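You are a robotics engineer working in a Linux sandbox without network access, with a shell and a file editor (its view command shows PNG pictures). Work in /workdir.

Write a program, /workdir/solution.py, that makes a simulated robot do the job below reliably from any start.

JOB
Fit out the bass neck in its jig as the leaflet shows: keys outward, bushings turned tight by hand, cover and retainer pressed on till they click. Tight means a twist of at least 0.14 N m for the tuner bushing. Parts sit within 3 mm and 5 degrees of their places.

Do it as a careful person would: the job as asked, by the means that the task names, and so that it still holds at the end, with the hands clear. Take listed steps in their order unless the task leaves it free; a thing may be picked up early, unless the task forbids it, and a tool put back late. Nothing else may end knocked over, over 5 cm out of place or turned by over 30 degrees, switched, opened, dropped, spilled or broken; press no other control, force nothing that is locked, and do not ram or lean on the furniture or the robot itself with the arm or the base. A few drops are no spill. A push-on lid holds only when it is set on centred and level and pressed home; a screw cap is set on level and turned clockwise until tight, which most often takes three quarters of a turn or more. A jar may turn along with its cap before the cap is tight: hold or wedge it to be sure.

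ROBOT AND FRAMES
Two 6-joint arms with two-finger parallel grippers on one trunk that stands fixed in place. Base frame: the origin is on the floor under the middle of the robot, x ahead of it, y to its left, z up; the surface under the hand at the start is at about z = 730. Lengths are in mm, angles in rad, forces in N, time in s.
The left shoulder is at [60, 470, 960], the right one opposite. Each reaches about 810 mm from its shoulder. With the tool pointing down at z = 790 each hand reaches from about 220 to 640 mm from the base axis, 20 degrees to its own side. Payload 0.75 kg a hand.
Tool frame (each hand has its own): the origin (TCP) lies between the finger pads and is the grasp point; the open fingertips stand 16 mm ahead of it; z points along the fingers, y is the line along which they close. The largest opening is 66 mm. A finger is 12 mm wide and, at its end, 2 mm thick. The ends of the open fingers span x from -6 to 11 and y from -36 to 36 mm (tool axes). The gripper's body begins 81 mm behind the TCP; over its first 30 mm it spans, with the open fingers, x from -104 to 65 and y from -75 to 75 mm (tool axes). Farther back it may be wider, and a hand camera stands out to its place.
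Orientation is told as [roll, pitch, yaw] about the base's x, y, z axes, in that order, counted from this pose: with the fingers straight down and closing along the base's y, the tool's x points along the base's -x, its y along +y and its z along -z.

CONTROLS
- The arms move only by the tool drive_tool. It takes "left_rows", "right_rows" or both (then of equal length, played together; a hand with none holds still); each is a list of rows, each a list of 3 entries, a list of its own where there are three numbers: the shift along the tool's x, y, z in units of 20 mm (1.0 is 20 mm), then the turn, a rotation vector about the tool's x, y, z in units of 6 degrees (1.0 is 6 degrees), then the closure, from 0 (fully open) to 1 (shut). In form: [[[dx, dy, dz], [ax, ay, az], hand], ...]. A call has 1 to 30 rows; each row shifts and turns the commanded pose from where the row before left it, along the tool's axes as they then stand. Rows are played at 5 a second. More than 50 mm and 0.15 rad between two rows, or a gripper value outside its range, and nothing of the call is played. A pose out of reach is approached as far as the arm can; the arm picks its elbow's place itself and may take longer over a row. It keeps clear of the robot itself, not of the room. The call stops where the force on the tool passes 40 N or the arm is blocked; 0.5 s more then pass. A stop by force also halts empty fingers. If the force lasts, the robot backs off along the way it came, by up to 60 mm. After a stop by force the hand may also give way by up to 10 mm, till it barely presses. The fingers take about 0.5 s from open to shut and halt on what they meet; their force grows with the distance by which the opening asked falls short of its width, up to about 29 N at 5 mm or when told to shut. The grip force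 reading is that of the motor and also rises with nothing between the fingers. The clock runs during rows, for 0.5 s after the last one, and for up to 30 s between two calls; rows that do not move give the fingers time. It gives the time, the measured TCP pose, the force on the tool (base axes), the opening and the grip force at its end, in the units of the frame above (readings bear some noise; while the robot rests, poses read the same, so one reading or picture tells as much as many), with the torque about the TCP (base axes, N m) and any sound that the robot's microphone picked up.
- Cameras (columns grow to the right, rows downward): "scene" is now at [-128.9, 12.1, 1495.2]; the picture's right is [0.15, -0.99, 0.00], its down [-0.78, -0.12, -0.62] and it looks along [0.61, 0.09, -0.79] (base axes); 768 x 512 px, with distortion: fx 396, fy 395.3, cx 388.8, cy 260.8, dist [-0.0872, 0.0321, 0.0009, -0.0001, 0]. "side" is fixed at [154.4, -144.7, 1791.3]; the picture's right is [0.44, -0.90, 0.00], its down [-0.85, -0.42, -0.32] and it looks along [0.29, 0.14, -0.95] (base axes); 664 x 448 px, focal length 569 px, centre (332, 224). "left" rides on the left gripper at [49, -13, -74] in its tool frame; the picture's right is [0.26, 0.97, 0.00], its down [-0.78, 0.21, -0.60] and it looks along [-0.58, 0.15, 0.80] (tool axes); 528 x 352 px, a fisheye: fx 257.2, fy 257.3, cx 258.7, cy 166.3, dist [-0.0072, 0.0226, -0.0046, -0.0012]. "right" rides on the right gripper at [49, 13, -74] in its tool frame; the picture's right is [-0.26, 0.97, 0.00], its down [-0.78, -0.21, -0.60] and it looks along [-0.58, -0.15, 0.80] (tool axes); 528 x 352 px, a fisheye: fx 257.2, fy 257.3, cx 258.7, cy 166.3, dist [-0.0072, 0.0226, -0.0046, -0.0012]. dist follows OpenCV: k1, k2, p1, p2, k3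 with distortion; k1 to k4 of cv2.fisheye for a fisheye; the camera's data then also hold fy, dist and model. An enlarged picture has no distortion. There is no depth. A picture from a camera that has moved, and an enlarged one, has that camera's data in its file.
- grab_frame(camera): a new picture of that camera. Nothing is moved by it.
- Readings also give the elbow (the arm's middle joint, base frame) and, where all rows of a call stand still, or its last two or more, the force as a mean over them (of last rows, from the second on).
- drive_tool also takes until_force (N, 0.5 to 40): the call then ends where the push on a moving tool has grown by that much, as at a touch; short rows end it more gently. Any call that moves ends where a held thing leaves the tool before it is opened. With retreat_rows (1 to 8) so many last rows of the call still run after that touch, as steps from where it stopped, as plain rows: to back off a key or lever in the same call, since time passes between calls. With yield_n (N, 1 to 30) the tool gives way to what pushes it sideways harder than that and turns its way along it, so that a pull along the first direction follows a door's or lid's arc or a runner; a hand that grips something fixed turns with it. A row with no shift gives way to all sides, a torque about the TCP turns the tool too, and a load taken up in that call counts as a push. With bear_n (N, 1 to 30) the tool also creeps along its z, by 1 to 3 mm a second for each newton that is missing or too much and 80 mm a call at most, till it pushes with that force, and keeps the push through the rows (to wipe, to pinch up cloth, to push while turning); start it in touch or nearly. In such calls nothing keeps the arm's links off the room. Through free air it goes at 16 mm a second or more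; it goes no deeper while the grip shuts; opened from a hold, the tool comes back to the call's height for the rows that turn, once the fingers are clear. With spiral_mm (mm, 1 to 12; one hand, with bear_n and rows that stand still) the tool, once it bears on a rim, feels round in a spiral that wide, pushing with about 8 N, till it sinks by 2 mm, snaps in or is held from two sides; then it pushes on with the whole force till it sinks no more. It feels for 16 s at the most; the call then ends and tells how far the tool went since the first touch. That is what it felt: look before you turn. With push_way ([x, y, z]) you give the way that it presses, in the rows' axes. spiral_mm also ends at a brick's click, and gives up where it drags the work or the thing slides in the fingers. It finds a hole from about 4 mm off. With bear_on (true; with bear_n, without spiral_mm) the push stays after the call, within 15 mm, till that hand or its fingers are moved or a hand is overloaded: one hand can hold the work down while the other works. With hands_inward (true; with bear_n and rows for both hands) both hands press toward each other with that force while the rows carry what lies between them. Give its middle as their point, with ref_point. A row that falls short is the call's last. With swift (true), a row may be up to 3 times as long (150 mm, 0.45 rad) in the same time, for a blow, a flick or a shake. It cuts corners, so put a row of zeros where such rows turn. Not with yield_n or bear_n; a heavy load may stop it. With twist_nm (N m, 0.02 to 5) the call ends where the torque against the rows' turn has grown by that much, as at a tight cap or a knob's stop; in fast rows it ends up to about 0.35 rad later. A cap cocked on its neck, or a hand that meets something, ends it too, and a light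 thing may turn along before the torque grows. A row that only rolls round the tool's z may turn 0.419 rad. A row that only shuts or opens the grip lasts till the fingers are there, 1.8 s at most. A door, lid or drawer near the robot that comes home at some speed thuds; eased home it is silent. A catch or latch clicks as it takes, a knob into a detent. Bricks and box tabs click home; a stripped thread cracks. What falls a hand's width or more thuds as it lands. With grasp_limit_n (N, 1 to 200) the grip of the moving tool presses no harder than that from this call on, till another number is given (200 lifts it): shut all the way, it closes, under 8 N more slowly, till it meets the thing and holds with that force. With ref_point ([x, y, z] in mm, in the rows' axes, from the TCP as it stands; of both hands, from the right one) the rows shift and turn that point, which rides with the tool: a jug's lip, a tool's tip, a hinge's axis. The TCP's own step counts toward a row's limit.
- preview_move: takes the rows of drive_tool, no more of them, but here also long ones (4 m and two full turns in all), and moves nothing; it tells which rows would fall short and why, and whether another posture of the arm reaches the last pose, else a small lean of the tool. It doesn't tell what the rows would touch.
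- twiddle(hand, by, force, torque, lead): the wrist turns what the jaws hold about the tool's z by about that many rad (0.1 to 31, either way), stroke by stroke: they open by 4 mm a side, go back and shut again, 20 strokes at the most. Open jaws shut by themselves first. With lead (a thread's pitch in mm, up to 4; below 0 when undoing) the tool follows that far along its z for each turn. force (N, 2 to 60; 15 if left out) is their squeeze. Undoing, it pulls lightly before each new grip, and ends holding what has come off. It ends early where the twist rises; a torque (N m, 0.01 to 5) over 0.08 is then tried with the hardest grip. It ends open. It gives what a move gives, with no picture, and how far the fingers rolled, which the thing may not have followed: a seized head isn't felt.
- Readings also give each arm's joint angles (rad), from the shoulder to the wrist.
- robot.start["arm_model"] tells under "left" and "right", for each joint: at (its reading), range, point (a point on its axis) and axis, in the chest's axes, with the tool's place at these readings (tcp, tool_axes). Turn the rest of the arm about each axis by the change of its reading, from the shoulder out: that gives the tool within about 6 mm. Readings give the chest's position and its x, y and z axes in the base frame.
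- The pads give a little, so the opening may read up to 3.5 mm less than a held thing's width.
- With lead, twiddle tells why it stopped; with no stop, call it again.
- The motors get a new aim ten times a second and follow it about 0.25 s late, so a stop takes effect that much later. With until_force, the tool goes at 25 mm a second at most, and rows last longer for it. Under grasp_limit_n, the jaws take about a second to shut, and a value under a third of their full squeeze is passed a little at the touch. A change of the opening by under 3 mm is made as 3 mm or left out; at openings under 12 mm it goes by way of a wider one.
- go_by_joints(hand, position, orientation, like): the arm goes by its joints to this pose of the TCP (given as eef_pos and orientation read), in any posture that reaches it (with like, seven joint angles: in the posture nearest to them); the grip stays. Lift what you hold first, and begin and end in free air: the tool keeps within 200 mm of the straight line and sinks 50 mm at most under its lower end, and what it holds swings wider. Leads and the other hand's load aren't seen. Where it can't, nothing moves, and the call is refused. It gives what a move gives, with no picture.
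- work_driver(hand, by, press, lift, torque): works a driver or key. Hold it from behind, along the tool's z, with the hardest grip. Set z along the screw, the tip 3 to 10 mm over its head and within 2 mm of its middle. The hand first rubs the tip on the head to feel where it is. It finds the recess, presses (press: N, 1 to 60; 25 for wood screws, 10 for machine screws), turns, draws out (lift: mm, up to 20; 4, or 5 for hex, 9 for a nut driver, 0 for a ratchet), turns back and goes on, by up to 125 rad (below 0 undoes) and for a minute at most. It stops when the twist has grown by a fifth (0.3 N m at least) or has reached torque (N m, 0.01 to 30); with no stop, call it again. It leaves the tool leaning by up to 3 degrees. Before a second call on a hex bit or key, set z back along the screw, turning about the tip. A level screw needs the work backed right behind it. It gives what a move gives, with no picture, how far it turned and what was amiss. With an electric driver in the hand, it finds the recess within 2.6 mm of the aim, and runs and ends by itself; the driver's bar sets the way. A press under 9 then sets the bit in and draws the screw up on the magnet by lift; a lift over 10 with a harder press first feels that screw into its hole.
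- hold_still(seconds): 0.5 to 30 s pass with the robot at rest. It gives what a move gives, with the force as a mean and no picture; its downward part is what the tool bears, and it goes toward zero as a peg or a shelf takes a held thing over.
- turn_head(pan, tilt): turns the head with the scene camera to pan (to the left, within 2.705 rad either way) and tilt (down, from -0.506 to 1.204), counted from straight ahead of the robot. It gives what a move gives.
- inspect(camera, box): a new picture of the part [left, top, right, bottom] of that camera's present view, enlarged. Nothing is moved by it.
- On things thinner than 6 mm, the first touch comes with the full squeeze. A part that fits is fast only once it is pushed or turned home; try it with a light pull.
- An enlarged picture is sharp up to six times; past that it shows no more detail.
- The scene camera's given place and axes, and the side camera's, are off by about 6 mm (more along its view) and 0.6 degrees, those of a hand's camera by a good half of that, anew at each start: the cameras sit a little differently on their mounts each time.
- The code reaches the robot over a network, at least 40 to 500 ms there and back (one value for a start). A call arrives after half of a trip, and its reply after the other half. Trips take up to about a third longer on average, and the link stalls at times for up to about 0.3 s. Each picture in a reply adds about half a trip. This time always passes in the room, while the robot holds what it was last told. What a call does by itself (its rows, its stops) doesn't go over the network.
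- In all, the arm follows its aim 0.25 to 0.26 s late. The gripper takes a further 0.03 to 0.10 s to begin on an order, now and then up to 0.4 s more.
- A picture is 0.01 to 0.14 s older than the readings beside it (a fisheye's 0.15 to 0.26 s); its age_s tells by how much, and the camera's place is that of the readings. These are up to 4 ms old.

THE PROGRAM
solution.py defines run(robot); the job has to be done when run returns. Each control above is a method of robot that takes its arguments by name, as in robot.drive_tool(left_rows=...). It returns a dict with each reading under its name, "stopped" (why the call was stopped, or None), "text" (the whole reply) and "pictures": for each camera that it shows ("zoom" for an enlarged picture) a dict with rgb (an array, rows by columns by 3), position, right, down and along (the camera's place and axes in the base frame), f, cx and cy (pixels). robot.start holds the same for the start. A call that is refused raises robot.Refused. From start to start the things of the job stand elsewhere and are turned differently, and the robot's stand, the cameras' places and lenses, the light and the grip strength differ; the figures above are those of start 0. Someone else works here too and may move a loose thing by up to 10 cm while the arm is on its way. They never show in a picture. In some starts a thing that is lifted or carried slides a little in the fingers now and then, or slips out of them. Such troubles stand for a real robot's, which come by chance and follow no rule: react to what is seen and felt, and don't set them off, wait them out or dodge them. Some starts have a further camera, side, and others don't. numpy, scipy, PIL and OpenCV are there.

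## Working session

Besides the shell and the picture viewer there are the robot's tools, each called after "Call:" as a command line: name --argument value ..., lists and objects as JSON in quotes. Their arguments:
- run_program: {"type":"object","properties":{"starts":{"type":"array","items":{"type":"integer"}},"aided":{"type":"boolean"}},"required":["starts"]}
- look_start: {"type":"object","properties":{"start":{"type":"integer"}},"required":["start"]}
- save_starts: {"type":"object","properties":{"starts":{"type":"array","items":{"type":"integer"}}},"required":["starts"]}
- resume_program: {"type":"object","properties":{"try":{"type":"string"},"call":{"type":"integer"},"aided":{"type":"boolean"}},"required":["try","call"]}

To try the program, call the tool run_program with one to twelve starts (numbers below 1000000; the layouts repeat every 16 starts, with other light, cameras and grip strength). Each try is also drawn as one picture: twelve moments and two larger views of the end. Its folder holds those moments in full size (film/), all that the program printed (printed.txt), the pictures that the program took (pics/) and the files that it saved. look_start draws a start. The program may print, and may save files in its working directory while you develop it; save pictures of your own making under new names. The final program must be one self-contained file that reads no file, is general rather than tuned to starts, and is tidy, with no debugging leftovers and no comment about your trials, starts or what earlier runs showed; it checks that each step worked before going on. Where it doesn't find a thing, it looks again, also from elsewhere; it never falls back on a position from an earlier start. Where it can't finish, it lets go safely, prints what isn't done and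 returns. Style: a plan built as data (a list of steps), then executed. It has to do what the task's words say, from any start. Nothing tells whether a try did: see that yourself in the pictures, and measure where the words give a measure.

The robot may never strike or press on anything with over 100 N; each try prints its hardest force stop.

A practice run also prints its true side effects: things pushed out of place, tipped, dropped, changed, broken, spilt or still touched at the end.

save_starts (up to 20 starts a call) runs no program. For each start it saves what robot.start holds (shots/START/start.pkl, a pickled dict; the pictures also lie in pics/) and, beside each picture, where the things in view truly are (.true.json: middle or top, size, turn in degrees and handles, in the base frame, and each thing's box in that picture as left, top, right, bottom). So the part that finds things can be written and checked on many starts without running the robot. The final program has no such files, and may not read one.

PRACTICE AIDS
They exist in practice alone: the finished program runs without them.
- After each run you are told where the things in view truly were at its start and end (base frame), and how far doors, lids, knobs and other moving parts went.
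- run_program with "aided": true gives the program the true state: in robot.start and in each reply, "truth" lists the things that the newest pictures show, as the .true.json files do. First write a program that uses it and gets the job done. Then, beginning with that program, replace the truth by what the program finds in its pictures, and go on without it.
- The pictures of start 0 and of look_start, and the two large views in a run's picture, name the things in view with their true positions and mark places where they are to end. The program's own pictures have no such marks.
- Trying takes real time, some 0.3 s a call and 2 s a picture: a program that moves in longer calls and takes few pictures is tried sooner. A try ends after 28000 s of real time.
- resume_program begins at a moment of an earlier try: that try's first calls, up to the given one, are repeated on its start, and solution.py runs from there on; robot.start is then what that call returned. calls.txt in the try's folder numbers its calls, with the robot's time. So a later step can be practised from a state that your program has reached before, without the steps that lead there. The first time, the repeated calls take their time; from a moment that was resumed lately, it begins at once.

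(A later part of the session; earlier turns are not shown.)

```bash
cd /workdir; wc -l src/*.py; cat src/j_survey.py
```

```text
   122 src/a_geom.py
   142 src/b_shape.py
   170 src/c_view.py
    72 src/d_kin.py
   144 src/e_parts.py
    52 src/f_belief.py
   211 src/g_arm.py
   271 src/h_cell.py
   195 src/i_plan.py
   369 src/j_survey.py
   218 src/k_hands.py
   126 src/l_spanner.py
   237 src/m_job.py
    44 src/n_run.py
  2373 total
# ------------------------------------------------------------- finding things

# The kinds of loose parts, with about the area in square millimetres that each shows.
LOOSE = {"tuner": 1100, "washer": 250, "bushing": 185, "nut": 300, "cover": 450, "retainer": 150}
LEANS = [rz(2 * np.pi * k / n) @ ry(tilt * DEG) @ Z for tilt, n in ((18, 6), (36, 10)) for k in range(n)]
TILES = [np.array([x, y, 0.0]) for x in (-35, 115, 265, 415) for y in range(-540, 461, 200)]
TILE_HALF, TILE_PIXELS, MAT_HEIGHT = (80, 105), np.array([64, 43]), 740.0


class Chart:
    """The edges of a view by their direction, laid out on a level grid a little above a point."""

    def __init__(self, view, foot, half, pixel, margin):
        self.view, self.centre, self.pixel = view, foot + 8 * Z, pixel
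        self.half, self.margin = (np.array(half) / pixel).astype(int), int(margin / pixel)
        dx, dy = (cv2.Sobel(view.image, -1, *order) / 8 for order in ((1, 0), (0, 1)))
        xx, yy, xy = (dx * dx).sum(2), (dy * dy).sum(2), (dx * dy).sum(2)
        contrast = ((xx + yy) / 2 + np.hypot((xx - yy) / 2, xy)) / (2.5 + 0.05 * view.image.mean(2)) ** 2
        strength, angle = view.gate * contrast / (1 + contrast), np.arctan2(2 * xy, xx - yy)
        xs, ys = (np.arange(-n, n + 1) * pixel for n in self.half + self.margin)
        uv = view.project(self.centre + np.stack(np.meshgrid(xs, ys, 0.0, indexing="ij"), -1)[:, :, 0])
        slack = np.ones((1 + 2 * int(0.6 * pixel * view.f[0] / length(view.eye - self.centre) + 0.5),) * 2)
        maps = np.array([view.sample(uv, cv2.dilate(strength * np.maximum(np.cos(angle - k * np.pi / 4), 0) ** 2, slack))
                         for k in range(8)])
        self.maps = (maps - 0.6 * maps.mean(0)) * view.within(uv)

    def scores(self, shape, T):
        """How well the edges fit a shape at T, for each shift on the grid; both main directions have to fit."""
        trace, eye = Trace(self.view, shape, T, most=90), self.view.eye
        rays = apply(T, trace.points) - eye
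        cells = (eye + rays * (self.centre[2] - eye[2]) / rays[:, 2:] - self.centre)[:, :2] / self.pixel
        cells = np.clip(cells.round().astype(int) + self.margin, 0, 2 * self.margin)
        doubled = (trace.normals @ (1, 1j)) ** 2
        turns = (np.angle(doubled) * 4 / np.pi).round().astype(int) % 8
        crosswise = ((doubled * np.conj(doubled @ trace.span)).real < 0).astype(int)
        totals, (rows, columns) = np.zeros((2, *(2 * self.half + 1)), np.float32), 2 * self.half + 1
        for (i, j), k, half, span in zip(cells, turns, crosswise, trace.span):
            cv2.scaleAdd(self.maps[k, i:i + rows, j:j + columns], span, totals[half], totals[half])
        means = totals / (np.bincount(crosswise, trace.span, 2)[:, None, None] + 1e-6).astype(np.float32)
        return 0.7 * means.min(0) + 0.3 * means.max(0)

    def best(self, shape, poses, count, least):
        """The best places for a shape in one of these poses, each with its score."""
        scores = np.array([self.scores(shape, T) for T in poses])
        top = scores.max(0)
        peaks = np.argwhere((top >= cv2.dilate(top, np.ones((13, 13)))) & (top > least))
        return [(top[i, j], shifted(poses[scores[:, i, j].argmax()], np.r_[((i, j) - self.half) * self.pixel, 0]))
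                for i, j in sorted(peaks, key=lambda peak: -top[tuple(peak)])[:count]]


def outlines(view, shape, foot, half):
    """The best places for a large shape that lies flat near a point."""
    middle = shape.rows[:, :3].mean(0) * (1, 1, 0)
    poses = [at(*foot, turn) @ at(*-middle) for turn in np.arange(0, 360, 1.5) * DEG]
    return [T for _, T in Chart(view, foot, half, 4.0, 600).best(shape, poses, 3, 0.0)]


def narrowed(views, shape, T, cov, known=()):
    """A shape's fit to several views, one after the other."""
    backed = span = 0.0
    for view in views:
        fit = match(view, shape, T, cov + spread(0.2, 0.2, 0.02, 0.02), known)
        if fit.score > 0.4 and fit.span > 150:
            drive = (fit.information + np.linalg.inv(3 * cov)) @ gap(T, fit.T)
            cov = np.linalg.inv(np.linalg.inv(cov) + fit.information)
            T = nudged(T, cov @ drive)
        backed, span = backed + fit.score * fit.span, span + fit.span
    return Fit(T, np.linalg.inv(cov), backed / (span + 1e-9), span)


def turnings(kind, up, foot):
    """Poses of a shape that rests at a point, turned all round in steps that suit its size."""
    shape = SHAPES[kind]
    period = 2 * np.pi / (KINDS[kind].folds if abs(up[2]) == 1 else 1)
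    count = int(np.ceil(period / np.clip(4 / shape.radius, 3 * DEG, 20 * DEG)))
    return [at(*foot, period * k / count) @ resting(shape, up) for k in range(count)]


def square(size):
    return np.ones((2 * int(size / 2) + 1,) * 2, np.uint8)


def shades(view):
    """How grey and how black each pixel is, as the parts look from afar."""
    logs = np.log(view.image + 14)
    tint = logs - logs.mean(2, keepdims=True)
    return (1 / (1 + ((tint * tint).sum(2) / 0.15 ** 2) ** 3),
            (tint[..., 0] > tint[..., 1]) / (1 + (view.image.max(2) / 55) ** 8))


def sift(view, foot):
    """Keep only the edges beside grey or black."""
    scale = view.f[0] / length(view.eye - foot)
    odd = cv2.erode(np.maximum(*shades(view)).astype(np.float32), np.ones((int(0.5 * scale + 1),) * 2))
    view.gate = cv2.dilate(odd, np.ones((2 * int(1.2 * scale + 0.5) + 1,) * 2))


def explain(view, known):
    """Make a view blind to the edges of known things."""
    for shape, T in known:
        trace = Trace(view, shape, T, [other for other in known if other[1] is not T], 4000)
        along = trace.normals[:, ::-1] * (1, -1) * trace.scale[:, None] * shape.step * 0.6
        cv2.polylines(view.blind, np.stack([trace.uv - along, trace.uv + along], 1).round().astype(np.int32), False, 1, 3)


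def foot_of(shape, T):
    """The point under a shape's middle at the height of its lowest corner."""
    return np.r_[apply(T, shape.middle)[:2], apply(T, shape.corners)[:, 2].min()]


def grounded(kind, T, eye, known):
    """A part seen at T, moved along the line of sight on to what bears it; and whether that is level there."""
    shape = SHAPES[kind]
    middle, foot = apply(T, shape.middle), foot_of(shape, T)[2]
    levels = [place[2, 3] + top for other, place in known if other is SHAPES["neck"] for top in (BOARD_Z, HEAD_Z)]
    for level in sorted(levels + [PLATE_Z, POCKET_Z, 0.0, TABLE_Z] + [8.0] * (kind == "washer"), reverse=True):
        shift = (eye - middle) * (level - foot) / (eye - middle)[2]
        under = np.r_[(middle + shift)[:2], level - 0.5]
        if any(other.inside(apply(inv(place), [under]))[0] for other, place in known):
            break
    return shifted(T, shift), np.abs(under[[0, 0, 1, 1]] - MAT).min() > 0.7 * shape.radius


class Sighting:
    """A part that a picture may show; worth is the length of its edges that is found beyond chance."""

    def __init__(self, kind, view, fit, cov, level):
        self.kind, self.shape, self.view, self.cov, self.level = kind, SHAPES[kind], view, cov, level
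        self.thing = None
        self.take(fit)

    def take(self, fit):
        self.T, self.score, self.worth = fit.T, fit.score, (fit.score - 0.25) * fit.span * (1 + 0.15 * self.level)
        self.foot = foot_of(self.shape, fit.T)


def sightings(view, foot, half, kinds, known, thorough):
    """What a sifted view may show of parts round a point: upright ones, or with more thoroughness
    also lying and then leaning ones."""
    chart = Chart(view, foot, half, 1.0, 70)
    if (chart.maps.max(0)[55:-55, 55:-55] > 0.4).sum() < 60:
        return []
    found = []
    for kind in kinds:
        shape, lies = SHAPES[kind], KINDS[kind].lies[:None if thorough else 1]
        leans = LEANS[:0 if thorough < 2 else None]
        guesses = [(*guess, k < len(lies)) for k, up in enumerate(lies + leans)
                   for guess in chart.best(shape, turnings(kind, up, foot), 6, 0.22)]
        for _, T, rests in sorted(guesses, key=lambda guess: -guess[0] - 0.03 * guess[2])[:12 + 6 * thorough]:
            T, level = grounded(kind, T, view.eye, known)
            middle, level = apply(T, shape.middle), level and rests
            cov = about(middle, T, (1.5, 1.5, 0.2, 0.4, 0.4, 6) if level else (2, 2, 4, 6, 6, 6))
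            if middle[0] > MAT[0] - 25:
                fit = refine(view, shape, T, T, 3 * cov, known, (3.0, 2.0, 1.0))
                found.append(Sighting(kind, view, fit, cov, level))
    return found


def patches(view, foot, half, known, wanted):
    """Grey or black patches that nothing known accounts for, each taken for the likeliest kind of part."""
    scale, odd = view.f[0] / length(view.eye - foot), np.maximum(*shades(view)) > 0.5
    for shape, T in known:
        for _, _, corners in shape.solids[2 * (shape is SHAPES["kit"]):]:
            view.blank(apply(T, corners))
    odd = (odd & (cv2.dilate(view.blind, square(3 * scale)) == 0)).astype(np.uint8)
    odd = cv2.morphologyEx(cv2.morphologyEx(odd, cv2.MORPH_CLOSE, square(scale)), cv2.MORPH_OPEN, square(2.5 * scale))
    count, labels = cv2.connectedComponents(cv2.dilate(odd, square(8 * scale)))
    found = []
    for rows, columns in (np.nonzero((labels == k) & (odd > 0)) for k in range(1, count)):
        area, black = len(rows) / scale ** 2, np.median(view.image[rows, columns].max(1)) < 60
        kind = min(LOOSE, key=lambda kind: abs(np.log(area / LOOSE[kind])) - 0.5 * (black and kind == "cover") - (kind in wanted))
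        shape, ray = SHAPES[kind], view.T[:3, :3] @ np.r_[((columns.mean(), rows.mean()) - view.c) / view.f, 1]
        middle = view.eye + ray * (0.5 * shape.middle[2] - view.eye[2]) / ray[2]
        if area > 60 and (np.abs(middle - foot)[:2] < half).all() and middle[0] > MAT[0]:
            fit = Fit(at(*(middle - shape.middle)[:2], 0), None, 0.5, min(1.3 * area, 200))
            found.append(Sighting(kind, view, fit, spread(5, 5, 5, 5), False))
    return found


def distinct(seen, least):
    """The best of these sightings, each with edges of its own."""
    kept = []
    for one in sorted(seen, key=lambda one: -one.worth):
        if one.worth > least:
            eye = one.view.eye
            points = apply(one.T, one.shape.showing(apply(inv(one.T), eye))[::3, :3])
            taken = [other.shape.hides(apply(inv(other.T), points + (points - eye) * 0.2), apply(inv(other.T), eye), 1.5)
                     for other in kept]
            if np.sum(taken, 0).astype(bool).mean() < 0.3:
                kept.append(one)
    return kept


class Scout(Cell):
    """Finding the kit and its parts. Leads are sightings that no hand's camera has confirmed yet."""

    def __init__(self, robot):
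        super().__init__(robot)
        self.leads, self.neck, self.white = [], None, None

    def known(self):
        return [(thing.shape, thing.T) for thing in self.things if thing.sure or thing.kind not in LOOSE]

    def forget(self, things):
        for thing in things:
            self.things.remove(thing)
            self.belief.forget(thing)

    def kit_fit(self, views, T, cov):
        return narrowed(views, self.kit.shape, T, cov, [(shape, T @ place) for shape, place in self.known()[1:]])

    def overview(self):
        """Find the kit with the head's camera; gives the whole picture and its enlarged tiles in the kit's frame,
        with their colours set so that the jig's plate is a light grey."""
        before = [] if self.kit_place is None else [self.kit_place]
        for pan, tilt in ((0.0, 0.95), (0.3, 0.85), (-0.3, 0.85)):
            self.robot.turn_head(pan=pan, tilt=tilt)
            whole = View(self.robot.grab_frame(camera="scene")["pictures"]["scene"])
            places = before + outlines(whole, self.kit.shape, np.array([500, 0, MAT_HEIGHT]), (350, 450))
            fit = max((self.kit_fit([whole], T, spread(8, 8, 0.8, 1.5)) for T in places), key=lambda fit: fit.score)
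            if fit.score > (0.3 if before else 0.45):
                break
        else:
            raise Trouble("the jig is not seen")
        views = [whole]
        for foot in TILES:
            middle = np.clip(whole.project(apply(fit.T, foot + 8 * Z)), TILE_PIXELS, whole.size - TILE_PIXELS)
            box = np.r_[middle - TILE_PIXELS, middle + TILE_PIXELS].round().astype(int)
            views.append(View(self.robot.inspect(camera="scene", box=box.tolist())["pictures"]["zoom"]))
        T = self.kit_fit(views + views, fit.T, spread(4, 6, 0.6, 0.6)).T
        upright = rot(np.cross(T[:3, 2], Z))
        self.place_kit(pose(upright @ T[:3, :3], whole.eye + upright @ (T[:3, 3] - whole.eye)))
        for view in views:
            view.T = inv(T) @ view.T
        if self.white is None:
            self.white = np.median(whole.sample(whole.project([(JIG_X, y, PLATE_Z) for y in range(-320, -190, 5)])), 0)
        for view in views:
            view.image *= 205 / self.white
        return views

    def place_kit(self, T):
        """Tell the arms where the kit stands, unless they know that already."""
        if self.kit_place is None or length(gap(self.kit_place, T) * (1, 1, 0, 0, 0, 400)) > 4:
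            self.kit_place = T
            for arm in self.arms.values():
                arm.start_over(inv(T))

    def place_neck(self, views):
        """Find the neck: flat on the mat, or else on whatever it has come to rest on."""
        shape, fits = SHAPES["neck"], []
        for height, doubts in ((0, (4, 4, 0.02, 0.003, 0.01, 1)), *((height, (5, 5, 8, 2, 8, 1)) for height in (20, 0, 40, 60))):
            fits += [narrowed(views, shape, T, about(apply(T, shape.middle), T, doubts), self.known()[:1])
                     for T in outlines(views[0], shape, np.array([60, 0, height]), (220, 160))]
            fit = max(fits, key=lambda fit: fit.score)
            if fit.score > 0.7:
                break
        if fit.score < 0.45:
            raise Trouble("the neck is not seen")
        flat = abs(fit.T[2, 3]) < 1 and fit.T[2, 2] > np.cos(DEG)
        cov = spread(0.5, 0.1, 0.02, 0.1) if flat else spread(1, 1, 0.3, 0.15)
        if self.neck is None:
            self.neck = Thing("neck", self.belief, fit.T, cov)
            self.things.append(self.neck)
        self.neck.put(at(*fit.T[:2, 3], 0, yaw_of(fit.T)) if flat else fit.T, cov)
        self.neck.sure = True

    def survey(self):
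        """Park the arms and find anew where the loose parts lie."""
        self.park_both()
        views = self.overview()
        self.forget([thing for thing in self.things if thing.kind in LOOSE and not thing.fitted])
        if self.neck is None or not self.neck.fitted:
            self.place_neck(views)
        known, seen = self.known(), []
        for view, foot in zip(views[1:], TILES):
            for corners in [LEAFLET] + [apply(self.neck.T, solid[2]) for solid in self.neck.shape.solids]:
                view.blank(corners)
            sift(view, foot)
            explain(view, known)
            seen += sightings(view, foot, TILE_HALF, list(filter(self.missing, LOOSE)), known, 0)
        seen = distinct(seen, 12)
        known += [(one.shape, one.T) for one in seen if one.worth > 45]
        wanted = [kind for kind in LOOSE if sum(one.kind == kind and one.worth > 45 for one in seen) < self.missing(kind)]
        for view, foot in zip(views[1:], TILES):
            seen += patches(view, foot, TILE_HALF, known, wanted)
        seen = distinct(seen, 12)
        self.leads = seen
        for kind in LOOSE:
            for one in [one for one in seen if one.kind == kind and one.worth > 35][:self.missing(kind)]:
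                one.thing = Thing(kind, self.belief, one.T, one.cov)
                self.things.append(one.thing)
        for arm in self.arms.values():
            if not arm.oriented:
                self.orient(arm)

    def missing(self, kind):
        return KINDS[kind].count - len(self.parts(kind, True))

    def examine(self, kind, foot):
        """Look closely at a place, and put what is seen there in place of what was supposed."""
        known, views = self.known(), []
        for swing, tilt in ((0, -10), (75, 15)):
            views.append(self.visit(foot + 10 * Z, 60 + 0.6 * SHAPES[kind].radius, swing, tilt))
            explain(views[-1], known)
            if len(views) == 1:
                seen = sorted(sightings(views[0], foot, (15, 15), [kind], known, 1), key=lambda one: -one.worth)
                if seen and seen[0].level and seen[0].score > 0.55 and seen[0].worth > 80 and not any(
                        one.worth > 0.75 * seen[0].worth and abs(one.T[2, 2] - seen[0].T[2, 2]) > 0.1 for one in seen):
                    break
        else:
            for kinds in ([kind], LOOSE):
                seen = [one for view in views for one in sightings(view, foot, (25, 25), kinds, known, 2)]
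                seen = sorted(seen, key=lambda one: -one.worth)[:12]
                for one in seen:
                    one.take(narrowed(views, one.shape, one.T, one.cov, known))
                seen = sorted([one for one in seen if one.score > 0.4 and one.worth > 90], key=lambda one: -one.worth)
                if seen and seen[0].score > 0.55:
                    break
        spots = [foot] + [one.foot for one in seen[:1]]
        spent = [lead for lead in self.leads if min(length((lead.foot - spot)[:2]) for spot in spots) < 12]
        self.leads = [lead for lead in self.leads if lead not in spent]
        self.forget([lead.thing for lead in spent if lead.thing])
        for one in seen[:1]:
            part = Thing(one.kind, self.belief, one.T, one.cov * (1.0 if one.level else 0.1))
            self.things.append(part)
            self.aim_view(views[-1])
            part.sure = self.measure(views[-1], part).found
            if part.sure:
                return part
            self.forget([part])

    def refind(self, part):
        """Look anew where a part was last; if it is gone from there, no loose part is trusted any more."""
        part.sure = False
        T = grounded(part.kind, part.T, part.centre + 1000 * Z, self.known())[0]
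        try:
            found = part is not self.neck and self.examine(part.kind, foot_of(part.shape, T))
        finally:
            self.forget([part] * (part in self.things and part is not self.neck))
        if not found or found.kind != part.kind:
            self.leads = []
            for thing in self.things:
                thing.sure = thing.fitted

    def sweep(self):
        """Search the table with the hands' cameras."""
        known, seen = self.known(), []
        kinds = [kind for kind in LOOSE if len(self.parts(kind)) < self.missing(kind)]
        for foot in TILES[:18]:
            with contextlib.suppress(Trouble):
                view = self.visit(foot, 130, 0, -20, size=None)
                view.blank(LEAFLET)
                explain(view, known)
                seen += sightings(view, foot, TILE_HALF, kinds, known, 1)
        self.leads += distinct(seen, 12)

    def find(self, kind):
        """A loose part of this kind that a hand's camera has confirmed."""
        for search, tries in ((None, 1), (self.survey, 6), (self.sweep, 10)):
            if search:
                search()
            for k in range(tries + 1):
                for part in reversed(self.parts(kind)):
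                    if part.sure:
                        return part
                if self.leads and k < tries:
                    lead = max(self.leads, key=lambda lead: lead.worth * (5 if lead.kind == kind else 0.1 if lead.thing else 1))
                    self.examine(lead.kind, lead.foot)
        raise Trouble(f"no {kind} is found")
```

View /tmp/a.png

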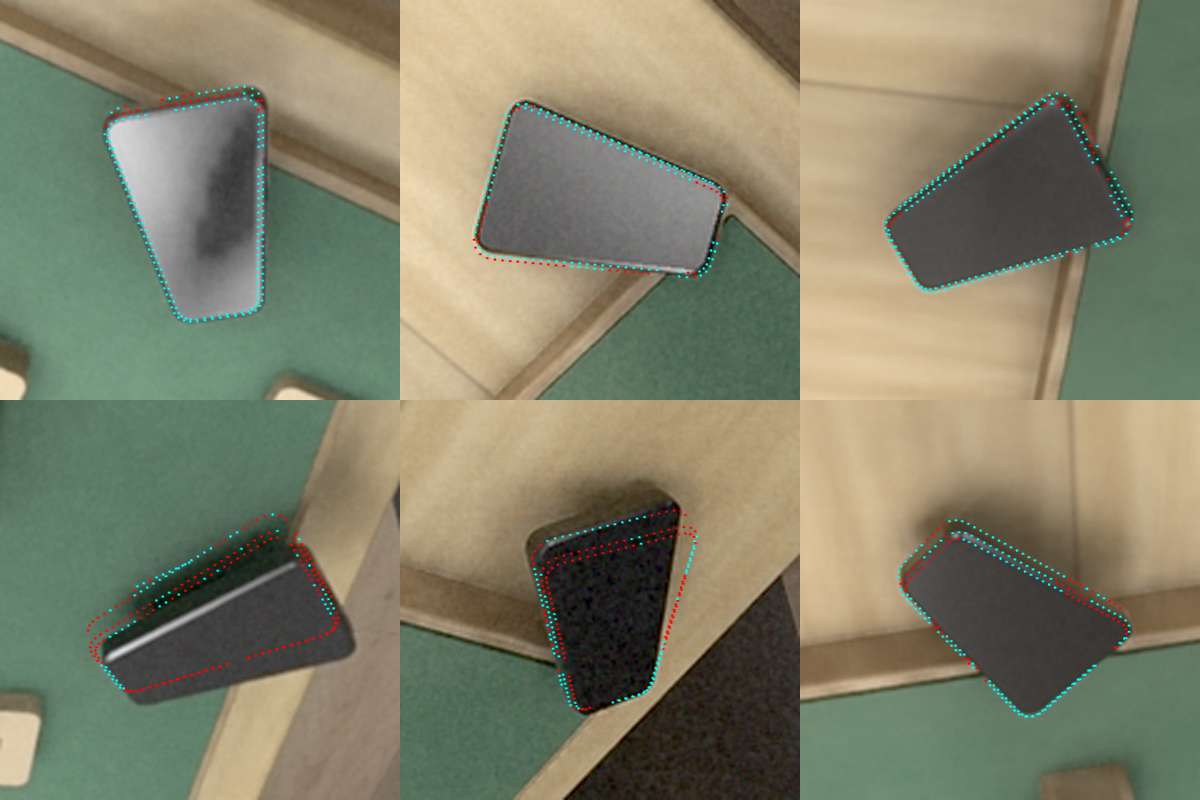

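```bash
cd /workdir; cat src/c_view.py src/f_belief.py src/h_cell.py
```

```text
# ------------------------------------------------------------------ pictures


class View:
    """A picture with its camera; T is the camera's pose (right, down, along)."""

    def __init__(self, picture):
        u, _, v = np.linalg.svd(np.array([picture["right"], picture["down"], picture["along"]]).T)
        self.T = pose(u @ v, picture["position"])
        self.f = np.array([picture["f"], picture.get("fy", picture["f"])])
        self.c = np.array([picture["cx"], picture["cy"]]) - 0.5
        self.model = picture.get("model")
        self.k = picture.get("dist")
        self.rgb = np.asarray(picture["rgb"])
        self.size = np.array(self.rgb.shape[1::-1])
        self.image = cv2.GaussianBlur(self.rgb.astype(np.float32), (0, 0), 0.7)
        self.blind = np.zeros(self.rgb.shape[:2], np.uint8)
        self.gate = np.ones(self.rgb.shape[:2], np.float32)

    @property
    def eye(self):
        return self.T[:3, 3]

    def pixels(self, local):
        k = self.k
        if self.model == "fisheye":
            r = np.hypot(local[..., 0], local[..., 1]) + 1e-9
            t = np.minimum(np.arctan2(r, local[..., 2]), 1.5)
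            s = t * t
            scale = t * (1 + s * (k[0] + s * (k[1] + s * (k[2] + s * k[3])))) / r
            return local[..., :2] * scale[..., None] * self.f + self.c
        u = local[..., :2] / np.maximum(local[..., 2:], 1e-3)
        if self.model == "radial":
            x, y = u[..., 0], u[..., 1]
            s = x * x + y * y
            scale = 1 + s * (k[0] + s * (k[1] + s * k[4]))
            u = np.stack([x * scale + 2 * k[2] * x * y + k[3] * (s + 2 * x * x),
                          y * scale + k[2] * (s + 2 * y * y) + 2 * k[3] * x * y], -1)
        return u * self.f + self.c

    def project(self, points):
        return self.pixels((np.asarray(points, float) - self.eye) @ self.T[:3, :3])

    def within(self, uv, border=3):
        """Which pixels lie in the picture and outside its blind parts."""
        ok = ((uv > border) & (uv < self.size - 1 - border)).all(-1)
        whole = np.where(ok[..., None], uv + 0.5, 0).astype(int)
        return ok & (self.blind[whole[..., 1], whole[..., 0]] == 0)

    def sample(self, uv, image=None):
        uv = np.asarray(uv, np.float32)
        flat = uv.reshape(-1, uv.shape[-2] if uv.ndim > 2 else 1, 2)
        image = self.image if image is None else image
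        parts = [cv2.remap(image, flat[k:k + 30000], None, cv2.INTER_LINEAR, borderMode=cv2.BORDER_REPLICATE)
                 for k in range(0, len(flat), 30000)]
        return np.concatenate(parts).reshape(uv.shape[:-1] + image.shape[2:])

    def blank(self, corners):
        """Make the picture blind where it shows the convex body with these corners."""
        local = apply(inv(self.T), corners)
        local[:, 2] = np.maximum(local[:, 2], 5)
        outline = cv2.convexHull(np.clip(self.pixels(local), -3000, 3000).astype(np.int32))
        cv2.fillConvexPoly(self.blind, outline, 1)
        cv2.polylines(self.blind, [outline], True, 1, 6)

    def edges(self, uv, normals, bright, reach, keep=4):
        """Offsets and strengths (0 to 1) of the best edges that cross each search line."""
        steps = np.arange(-reach - 2, reach + 3.0)
        line = uv[:, None] + steps[:, None] * normals[:, None]
        aside = 1.2 * normals[:, None, ::-1] * (1, -1)
        one, two = self.sample(line + aside), self.sample(line - aside)
        colour = (one + two + self.sample(line)) / 3
        across = np.linalg.norm(colour[:, 2:] - colour[:, :-2], axis=2) / 2
        along = np.linalg.norm(one - two, axis=2)[:, 1:-1] / 2.4
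        a, b, c = across[:, :-2], across[:, 1:-1], across[:, 2:]
        contrast = b / (2.0 + 0.04 * colour[:, 2:-2].mean(2))
        strength = contrast ** 2 / (1 + contrast ** 2) / (1 + (along[:, 1:-1] / (0.4 * b + 0.3)) ** 4)
        strength *= ((b >= a) & (b > c) & self.within(line[:, 2:-2], 1)) * self.sample(line[:, 2:-2], self.gate)
        strength *= (colour[:, 3:-1] - colour[:, 1:-3]).sum(2) * bright[:, None] >= 0
        offsets = steps[2:-2] + 0.5 * (a - c) / np.minimum(a - 2 * b + c, -1e-6)
        best = np.argsort(-strength, 1)[:, :keep]
        strength = np.take_along_axis(strength, best, 1)
        return np.where(strength > 0, np.take_along_axis(offsets, best, 1), 0), strength


class Trace:
    """The edge points of a shape at a pose that one view shows."""

    def __init__(self, view, shape, T, others=(), most=500):
        rows = shape.showing(apply(inv(T), view.eye))
        rows = rows[view.within(view.project(apply(T, rows[:, :3])))]
        for other, place in others:
            back = inv(place)
            rows = rows[~other.hides(apply(back @ T, rows[:, :3]), apply(back, view.eye))]
        stride = len(rows) // most + 1
        rows = rows[::stride]
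        self.view, self.points, self.bright = view, rows[:, :3], rows[:, 14]
        world = apply(T, self.points)
        self.uv = view.project(world)
        tangents = view.project(world + rows[:, 3:6] @ T[:3, :3].T * 0.1) - self.uv
        self.normals = unit(tangents)[:, ::-1] * (1, -1)
        self.span = np.linalg.norm(tangents, axis=1) * 10 * rows[:, 13] * stride
        slopes = np.stack([((view.project(world + 0.1 * e) - self.uv) * self.normals).sum(1) * 10
                           for e in np.eye(3)], 1)
        self.scale = np.linalg.norm(slopes, axis=1)
        self.jacobian = np.c_[slopes, np.cross(world - T[:3, 3], slopes)]
        self.offsets = self.strength = np.zeros((0, 1))

    def search(self, reach):
        if len(self.uv):
            self.offsets, self.strength = self.view.edges(self.uv, self.normals, self.bright, int(reach))
        return self

    def moved(self, T):
        return ((self.view.project(apply(T, self.points)) - self.uv) * self.normals).sum(1)

    def pull(self, moved, blur):
        """For each point: how far its edge lies, and how sure that match is."""
        misses = self.offsets - moved[:, None]
        weights = self.strength * np.exp(-0.5 * (misses / blur[:, None]) ** 2)
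        total = weights.sum(1)
        return (weights * misses).sum(1) / (total + 1e-9), total / (total + 0.15)

    def support(self):
        """Per point, how well an edge of the picture backs it up (0 to 1)."""
        self.search(3)
        slack = np.hypot(0.9, 0.25 * self.scale)
        return (self.strength * np.exp(-0.5 * (self.offsets / slack[:, None]) ** 2)).max(1)


class Fit:
    """A pose, what the edges alone tell about it, the share of them found and their length."""

    def __init__(self, T, information, score, span):
        self.T, self.information, self.score, self.span = T, information, score, span


def rate(view, shape, T, others=()):
    trace = Trace(view, shape, T, others)
    span = trace.span.sum()
    return (trace.support() @ trace.span / span if span else 0.0), span


def refine(view, shape, T, prior, cov, others=(), blurs=(4.0, 2.0, 1.0), noise=0.12):
    """Draw a shape from the pose T onto the picture's edges; prior and cov tell what is expected."""
    firmness, information = np.linalg.inv(cov), np.zeros((6, 6))
    for blur in blurs:
        trace = Trace(view, shape, T, others).search(2.5 * blur + 2)
        for _ in range(4 if len(trace.uv) else 0):
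            miss, sure = trace.pull(trace.moved(T), np.hypot(blur, 0.2 * trace.scale))
            weight = sure * trace.span / 12 / (0.15 * blur ** 2 + (noise * trace.scale) ** 2)
            information = trace.jacobian.T @ (trace.jacobian * weight[:, None])
            drive = firmness @ gap(T, prior) + trace.jacobian.T @ (weight * miss)
            T = nudged(T, 1.3 * np.linalg.solve(firmness + information, drive))
    return Fit(T, information, *rate(view, shape, T, others))


def match(view, shape, prior, cov, others=(), tries=24):
    """The best fit near the expected pose, from as many first guesses as its doubt calls for."""
    trace = Trace(view, shape, prior, others)
    if trace.span.sum() < 30:
        return Fit(prior, np.zeros((6, 6)), 0.0, 0.0)
    doubt = np.sqrt(np.average(((trace.jacobian @ cov) * trace.jacobian).sum(1), weights=trace.span))
    blurs = [b for b in (12.0, 8.0, 5.0, 3.0) if b < 1.5 * doubt][-4:] + [2.0, 1.0]
    guesses = np.random.default_rng(0).multivariate_normal(np.zeros(6), cov, int(np.clip(doubt - 2, 0, tries)))
    fits = [refine(view, shape, nudged(prior, guess), prior, 3 * cov, others, blurs)
            for guess in [np.zeros(6), *guesses]]
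    firmness = np.linalg.inv(cov)
    return max(fits, key=lambda fit: fit.score * min(1.0, 1.3 * fit.span / trace.span.sum())
               - 0.002 * gap(prior, fit.T) @ firmness @ gap(prior, fit.T))
# -------------------------------------------------------------------- belief


class Belief:
    """Poses and errors, six numbers each, that are estimated together by a Kalman filter."""

    def __init__(self):
        self.values, self.slots, self.cov = {}, {}, np.zeros((0, 0))

    def __getitem__(self, key):
        return self.values[key]

    def set(self, key, value, cov):
        if key not in self.slots:
            self.slots[key] = slice(len(self.cov), len(self.cov) + 6)
            self.cov = np.pad(self.cov, (0, 6))
        self.values[key] = np.array(value, float)
        self.fade(key, 0.0, cov)

    def forget(self, key):
        gone = np.r_[self.slots.pop(key)]
        del self.values[key]
        self.cov = np.delete(np.delete(self.cov, gone, 0), gone, 1)
        self.slots = {key: slice(6 * k, 6 * k + 6) for k, key in enumerate(self.slots)}

    def fade(self, key, kept, cov):
        """Keep only a share of what is known about an entry, and add new doubt."""
        slot = self.slots[key]
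        self.cov[slot] *= kept
        self.cov[:, slot] *= kept
        self.cov[slot, slot] += cov

    def matrix(self, slopes):
        H = np.zeros((6, len(self.cov)))
        for key, slope in slopes.items():
            H[:, self.slots[key]] = slope
        return H

    def doubt(self, slopes):
        """The covariance of a twist that depends on the entries by these slopes."""
        H = self.matrix(slopes)
        return H @ self.cov @ H.T

    def learn(self, slopes, information, drive):
        H = self.matrix(slopes)
        gain = self.cov @ H.T @ np.linalg.inv(np.eye(6) + information @ H @ self.cov @ H.T)
        change = gain @ drive
        self.cov = self.cov - gain @ information @ H @ self.cov
        self.cov = (self.cov + self.cov.T) / 2
        for key, slot in self.slots.items():
            value = self.values[key]
            self.values[key] = nudged(value, change[slot]) if value.ndim == 2 else value + change[slot]
# ------------------------------------------------------------ the workplace

PARKING = {"left": tool_at((300, 600, 950), 0.3), "right": tool_at((300, -640, 950), -0.3)}
LANDMARKS = {"left": np.array([JIG_X - 60, 270, 20]), "right": np.array([JIG_X, -270, 16])}
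# Ways to cross the table: at least so high, and drawn in so far toward the shoulder.
DETOURS = ((-50, 0), (70, 0), (100, 0), (100, 70), (140, 0), (140, 70), (140, 140), (200, 0), (200, 70), (200, 140), (280, 0), (280, 100))
ASTRAY = spread(2.2, 1.5, 0.2, 0.4)
STANCES = ((130, 0, 0), (100, 30, 10), (80, -60, 0), (70, -30, 40), (70, 60, 35), (70, 90, -10), (80, -90, 20))


def fingers_at(width):
    """Each finger's shape with its pose in the tool's frame."""
    return [(SHAPES["finger"], at(0, width / 2, 0)), (SHAPES["thumb"], at(0, -width / 2, 0))]


def hand_at(width):
    return fingers_at(width) + [(SHAPES["palm"], np.eye(4))]


def room_between(one, T, two, U, cap):
    """About how far apart two shapes are at these poses, if less than cap."""
    if length(apply(T, one.middle) - apply(U, two.middle)) > one.radius + two.radius + cap:
        return cap
    relative = inv(U) @ T
    cap = two.clearance(apply(relative, one.corners), cap).min()
    return one.clearance(apply(inv(relative), two.corners), cap).min()


class Thing:
    """Something whose pose the belief holds: in the kit's frame, or in that of the hand that has it."""

    def __init__(self, kind, belief, T, cov):
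        self.kind, self.shape, self.belief = kind, SHAPES[kind], belief
        self.fitted = self.sure = False
        self.put(T, cov)

    def put(self, T, cov, holder=None):
        self.holder = holder
        self.belief.set(self, T, cov)

    @property
    def T(self):
        return self.holder.tool @ self.belief[self] if self.holder else self.belief[self]

    @property
    def centre(self):
        return apply(self.T, self.shape.middle)


class Cell:
    """The robot with what it knows of the kit."""

    def __init__(self, robot):
        self.robot, self.belief = robot, Belief()
        self.arms = {hand: Arm(robot, hand, self.belief) for hand in SIDE}
        self.kit = Thing("kit", self.belief, np.eye(4), spread(0.03, 0.03, 0.01, 0.01))
        self.things, self.kit_place = [self.kit], None

    @property
    def clicks(self):
        """How many parts have been heard to click in, and not to pop out again."""
        return sum(arm.clicks for arm in self.arms.values())

    def parts(self, kind, fitted=False):
        return [thing for thing in self.things if thing.kind == kind and thing.fitted == fitted]

    def room(self, tool, width, own=None, carried=False, cap=25.0):
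        """How near a hand comes to anything but its own part, which it may be carrying."""
        movers = hand_at(width) + ([(own.shape, self.belief[own])] if carried else [])
        for thing in self.things:
            if thing is not own:
                T = thing.T
                for shape, place in movers:
                    cap = room_between(shape, tool @ place, thing.shape, T, cap)
        return cap

    def clearance(self, points, own, cap):
        """How far each of these points, which lie close together, is from all but one thing, if less than cap."""
        return np.min([thing.shape.clearance(apply(inv(thing.T), points), cap) for thing in self.things
                       if thing is not own and length(thing.centre - points[0]) < thing.shape.radius + 70], 0)

    def roomy(self, places, part):
        """The poses of those level places that have room for a part."""
        probes = np.vstack([ring(circle(r, n=16), h) for r in (1.0, 12.0, 24.0) for h in (8.0, 25.0)])
        return [at(*place) for place in places if self.clearance(probes + place, part, 8.0).min() > 6]

    def travel(self, arm, T, step=45.0):
        """Take a hand to T by the lowest way that is clear, after the other has made room."""
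        for other in self.arms.values():
            if other is not arm and not other.parked:
                self.park(other)
        self.cross(arm, T, step)
        arm.parked = False

    def park(self, arm):
        if self.kit_place is not None:
            self.cross(arm, arm.base @ PARKING[arm.hand])
        arm.jump(arm.base @ PARKING[arm.hand])
        arm.parked = True

    def park_both(self):
        for arm in self.arms.values():
            if not arm.parked:
                self.park(arm)

    def allow_drift(self, size):
        """The mat and what is fitted may have crept by about so many millimetres."""
        for arm in self.arms.values():
            self.belief.fade((arm.hand, "base"), 1.0, about(np.zeros(3), arm.base, np.array([1, 1, 0.1, 0, 0, 0.1]) * size))
        for thing in self.things:
            if thing.fitted:
                self.belief.fade(thing, 1.0, spread(0.15, 0.1, 0.02, 0.03))

    def cross(self, arm, T, step=45.0):
        def room(tool):
            return self.room(tool, arm.width, arm.held, bool(arm.held))

        ends = [arm.tool, T]
        least = [room(end) - 1.0 for end in ends]
        rises = [next((h for h in range(0, 60, 8) if room(shifted(end, h * Z)) > 14), 60) for end in ends]
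        near = length(gap(*ends) * (1, 1, 0, 100, 100, 100)) < 8
        best = (-np.inf, None)
        for level, pull in DETOURS:
            first, last = [arm.raised(end, max(rise * (not near), level - end[2, 3])) for end, rise in zip(ends, rises)]
            inner = [arm.raised(arm.place_of(first + share * (last - first)), 0.0, pull) for share in (0.25, 0.75) if pull]
            corners, spare = [arm.q, first, *inner, last, arm.joints(T)], np.inf
            for tool in map(arm.place_of, arm.paced(corners, 20.0)):
                need = min([20.0] + [start + 0.15 * length(tool[:3, 3] - end[:3, 3]) for start, end in zip(least, ends)])
                spare = min(spare, room(tool) - need, elbow_room(arm.hand, inv(arm.base) @ tool) - 12)
                if spare < best[0] + 0.5:
                    break
            else:
                best = (spare, corners)
            if spare >= 0:
                break
        arm.follow(arm.paced(best[1], step))
        if not arm.synced:
            arm.jump(T)

    def easiest(self, arms, poses_for, fits):
        """The arm and pose that cost least, of those that pass a test; poses_for gives an arm's poses and costs."""
        options = []
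        for arm in arms:
            poses, costs = poses_for(arm)
            options += [(cost, arm, T) for T, cost in zip(poses, costs + arm.strain(poses) + arm.parked) if cost < np.inf]
        for _, arm, T in sorted(options, key=lambda option: option[0]):
            if fits(T):
                return arm, T
        raise Trouble("a place is out of reach")

    def vantage(self, target, distance=60.0, swing=0.0, tilt=-10.0, arms=None, lowest=0.0):
        """An arm and a clear pose from which its camera looks at a point, if possible swung and tilted so."""
        def poses_for(arm):
            grid = np.array(list(itertools.product(range(-90, 91, 15), range(-30, 56, 5), (0, 30, 70))))
            poses = [tool_at(target, arm.heading(target) + a * DEG, b * DEG) @ at(20 + 0.4 * (distance + c), 0, -distance - c)
                     for a, b, c in grid]
            return np.array(poses), (((grid - (swing, tilt, 0)) / (30, 15, 25)) ** 2).sum(1)

        return self.easiest(arms or self.arms.values(), poses_for,
                            lambda T: self.room(shifted(T, -lowest * Z), OPENING) > 18)

    def hand_view(self, arm, target, size):
        """A picture from a hand's camera: so many pixels round a target, enlarged, or with no size, all."""
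        if size is None:
            reply = self.robot.grab_frame(camera=arm.hand)
        else:
            whole = View(self.robot.start["pictures"][arm.hand])
            whole.T = arm.tool @ self.belief[arm.hand, "mount"]
            middle = np.clip(whole.project(target), size / 2, whole.size - size / 2)
            box = np.r_[middle - size / 2, middle + size / 2].round().astype(int)
            reply = self.robot.inspect(camera=arm.hand, box=box.tolist())
        return self.placed(View(next(iter(reply["pictures"].values()))), arm)

    def placed(self, view, arm):
        nominal = chain(arm.hand, arm.q)[0] @ mount(arm.hand)
        view.arm, view.turn = arm, pose(nominal[:3, :3].T @ view.T[:3, :3])
        self.aim_view(view)
        return view

    def aim_view(self, view):
        """Give a hand's picture its best known pose and blank out the fingers."""
        arm = view.arm
        view.T = arm.tool @ self.belief[arm.hand, "mount"] @ view.turn
        view.blind[:] = 0
        for shape, place in fingers_at(arm.width):
            for _, _, corners in shape.solids:
                view.blank(apply(arm.tool @ place, corners))

    def seen_slopes(self, view, thing):
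        """How the place at which a view shows a thing depends on the entries of the belief."""
        arm, point = view.arm, thing.T[:3, 3]
        slopes = {thing: both(thing.holder.tool[:3, :3]) if thing.holder else np.eye(6),
                  (arm.hand, "mount"): -carry(view.eye, point) @ both(arm.tool[:3, :3])}
        for mover, sign in ((arm, -1), (thing.holder, 1)):
            for key, slope in (mover.slopes(point) if mover else {}).items():
                slopes[key] = slopes.get(key, 0) + sign * slope
        return slopes

    def measure(self, view, thing, least=0.4, slide=None, shape=None, slider=None):
        """Look for a thing where it is expected, and learn from it. If it fits badly there, look as far off
        as it, or another entry of the belief, may have slid."""
        slopes, prior, slider = self.seen_slopes(view, thing), thing.T, slider or thing
        cov = self.belief.doubt(slopes) + spread(0.03, 0.03, 0.01, 0.01)
        others = [(other.shape, other.T) for other in self.things if other is not thing]
        fit = match(view, shape or thing.shape, prior, cov, others)
        if slide is not None and fit.score < 0.85 and (slider is thing or fit.span > 350):
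            wider = cov + slopes[slider] @ slide @ slopes[slider].T
            other = match(view, thing.shape, prior, wider, others)
            if other.score > (max(least, fit.score + 0.07) if slider is thing else max(0.72, fit.score + 0.12)):
                fit, cov = other, wider
                self.belief.fade(slider, 1.0, slide)
        fit.found = fit.score > least and fit.span > 120
        if fit.found:
            ray, error = np.r_[fit.T[:3, 3] - view.eye, 0, 0, 0], 0.15 / thing.shape.radius
            trust = np.linalg.inv(np.eye(6) + fit.information @ (np.outer(ray, ray) + np.diag([0, 0, 0, 9, 9, 1])) * error ** 2)
            drive = (fit.information + np.linalg.inv(3 * cov)) @ gap(prior, fit.T)
            self.belief.learn(slopes, trust @ fit.information, trust @ drive)
            self.aim_view(view)
        return fit

    def bearings(self, arm, target, size=220, but=None):
        """Take a picture toward a point and learn from the fixed things in it where the hand is."""
        view = self.hand_view(arm, target, size)
        doubt = ASTRAY
        for thing in self.things:
            near = thing.kind == "tuner" and thing.fitted and length((thing.T[:3, 3] - target)[:2]) < 20
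            if (near or thing.kind in ("kit", "neck")) and thing is not but:
                fit = self.measure(view, thing, 0.55, None if near else doubt, slider=(arm.hand, "local"))
                doubt = None if fit.score > 0.75 and fit.span > 350 else doubt
        return view

    def look(self, arm, target, part, slide=None, size=220):
        """Whether a picture toward a point shows the part."""
        view = self.bearings(arm, target, size, part)
        return self.measure(view, part, 0.55 if part.kind == "neck" else 0.4, slide).found

    def face(self, target, *stance, arms=None):
        """Take a hand to a vantage on a point."""
        arm, T = self.vantage(target, *stance, arms=arms)
        arm.closure = 0.0
        self.travel(arm, T)
        return arm

    def visit(self, target, *stance, arms=None, size=220):
        return self.bearings(self.face(target, *stance, arms=arms), target, size)

    def measure_fingers(self, arm):
        """Learn from the open fingers how the camera sits on the hand."""
        shape = joined(fingers_at(arm.width))
        view = self.hand_view(arm, apply(arm.tool, (2, 0, 0)), 264)
        view.T, view.blind[:] = self.belief[arm.hand, "mount"] @ view.turn, 0
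        slopes = {(arm.hand, "mount"): -carry(view.eye, np.zeros(3))}
        cov = self.belief.doubt(slopes)
        fit = max((refine(view, shape, at(*shift), np.eye(4), cov, blurs=(8.0, 4.0, 2.0, 1.0))
                   for shift in itertools.product((-3.5, 0, 3.5), repeat=3)), key=lambda fit: fit.score)
        self.belief.learn(slopes, fit.information, (fit.information + np.linalg.inv(cov)) @ gap(np.eye(4), fit.T))

    def orient(self, arm):
        """Learn an arm's errors by looking at the jig and the neck from many sides."""
        scene = joined([(thing.shape, thing.T) for thing in self.things if thing.kind in ("kit", "neck")])
        target, found = LANDMARKS[arm.hand], []
        arm.start_over(inv(self.kit_place))
        arm.grip(OPENING)
        self.measure_fingers(arm)
        for stance in STANCES:
            self.face(target, *stance, arms=[arm])
            view = self.hand_view(arm, target, None if sum(found) < 2 else 340)
            found.append(self.measure(view, self.kit, 0.55, shape=scene).found)
            if found.count(False) > 2:
                raise Trouble(f"the {arm.hand} hand's camera does not make out the jig")
        arm.oriented = True
```

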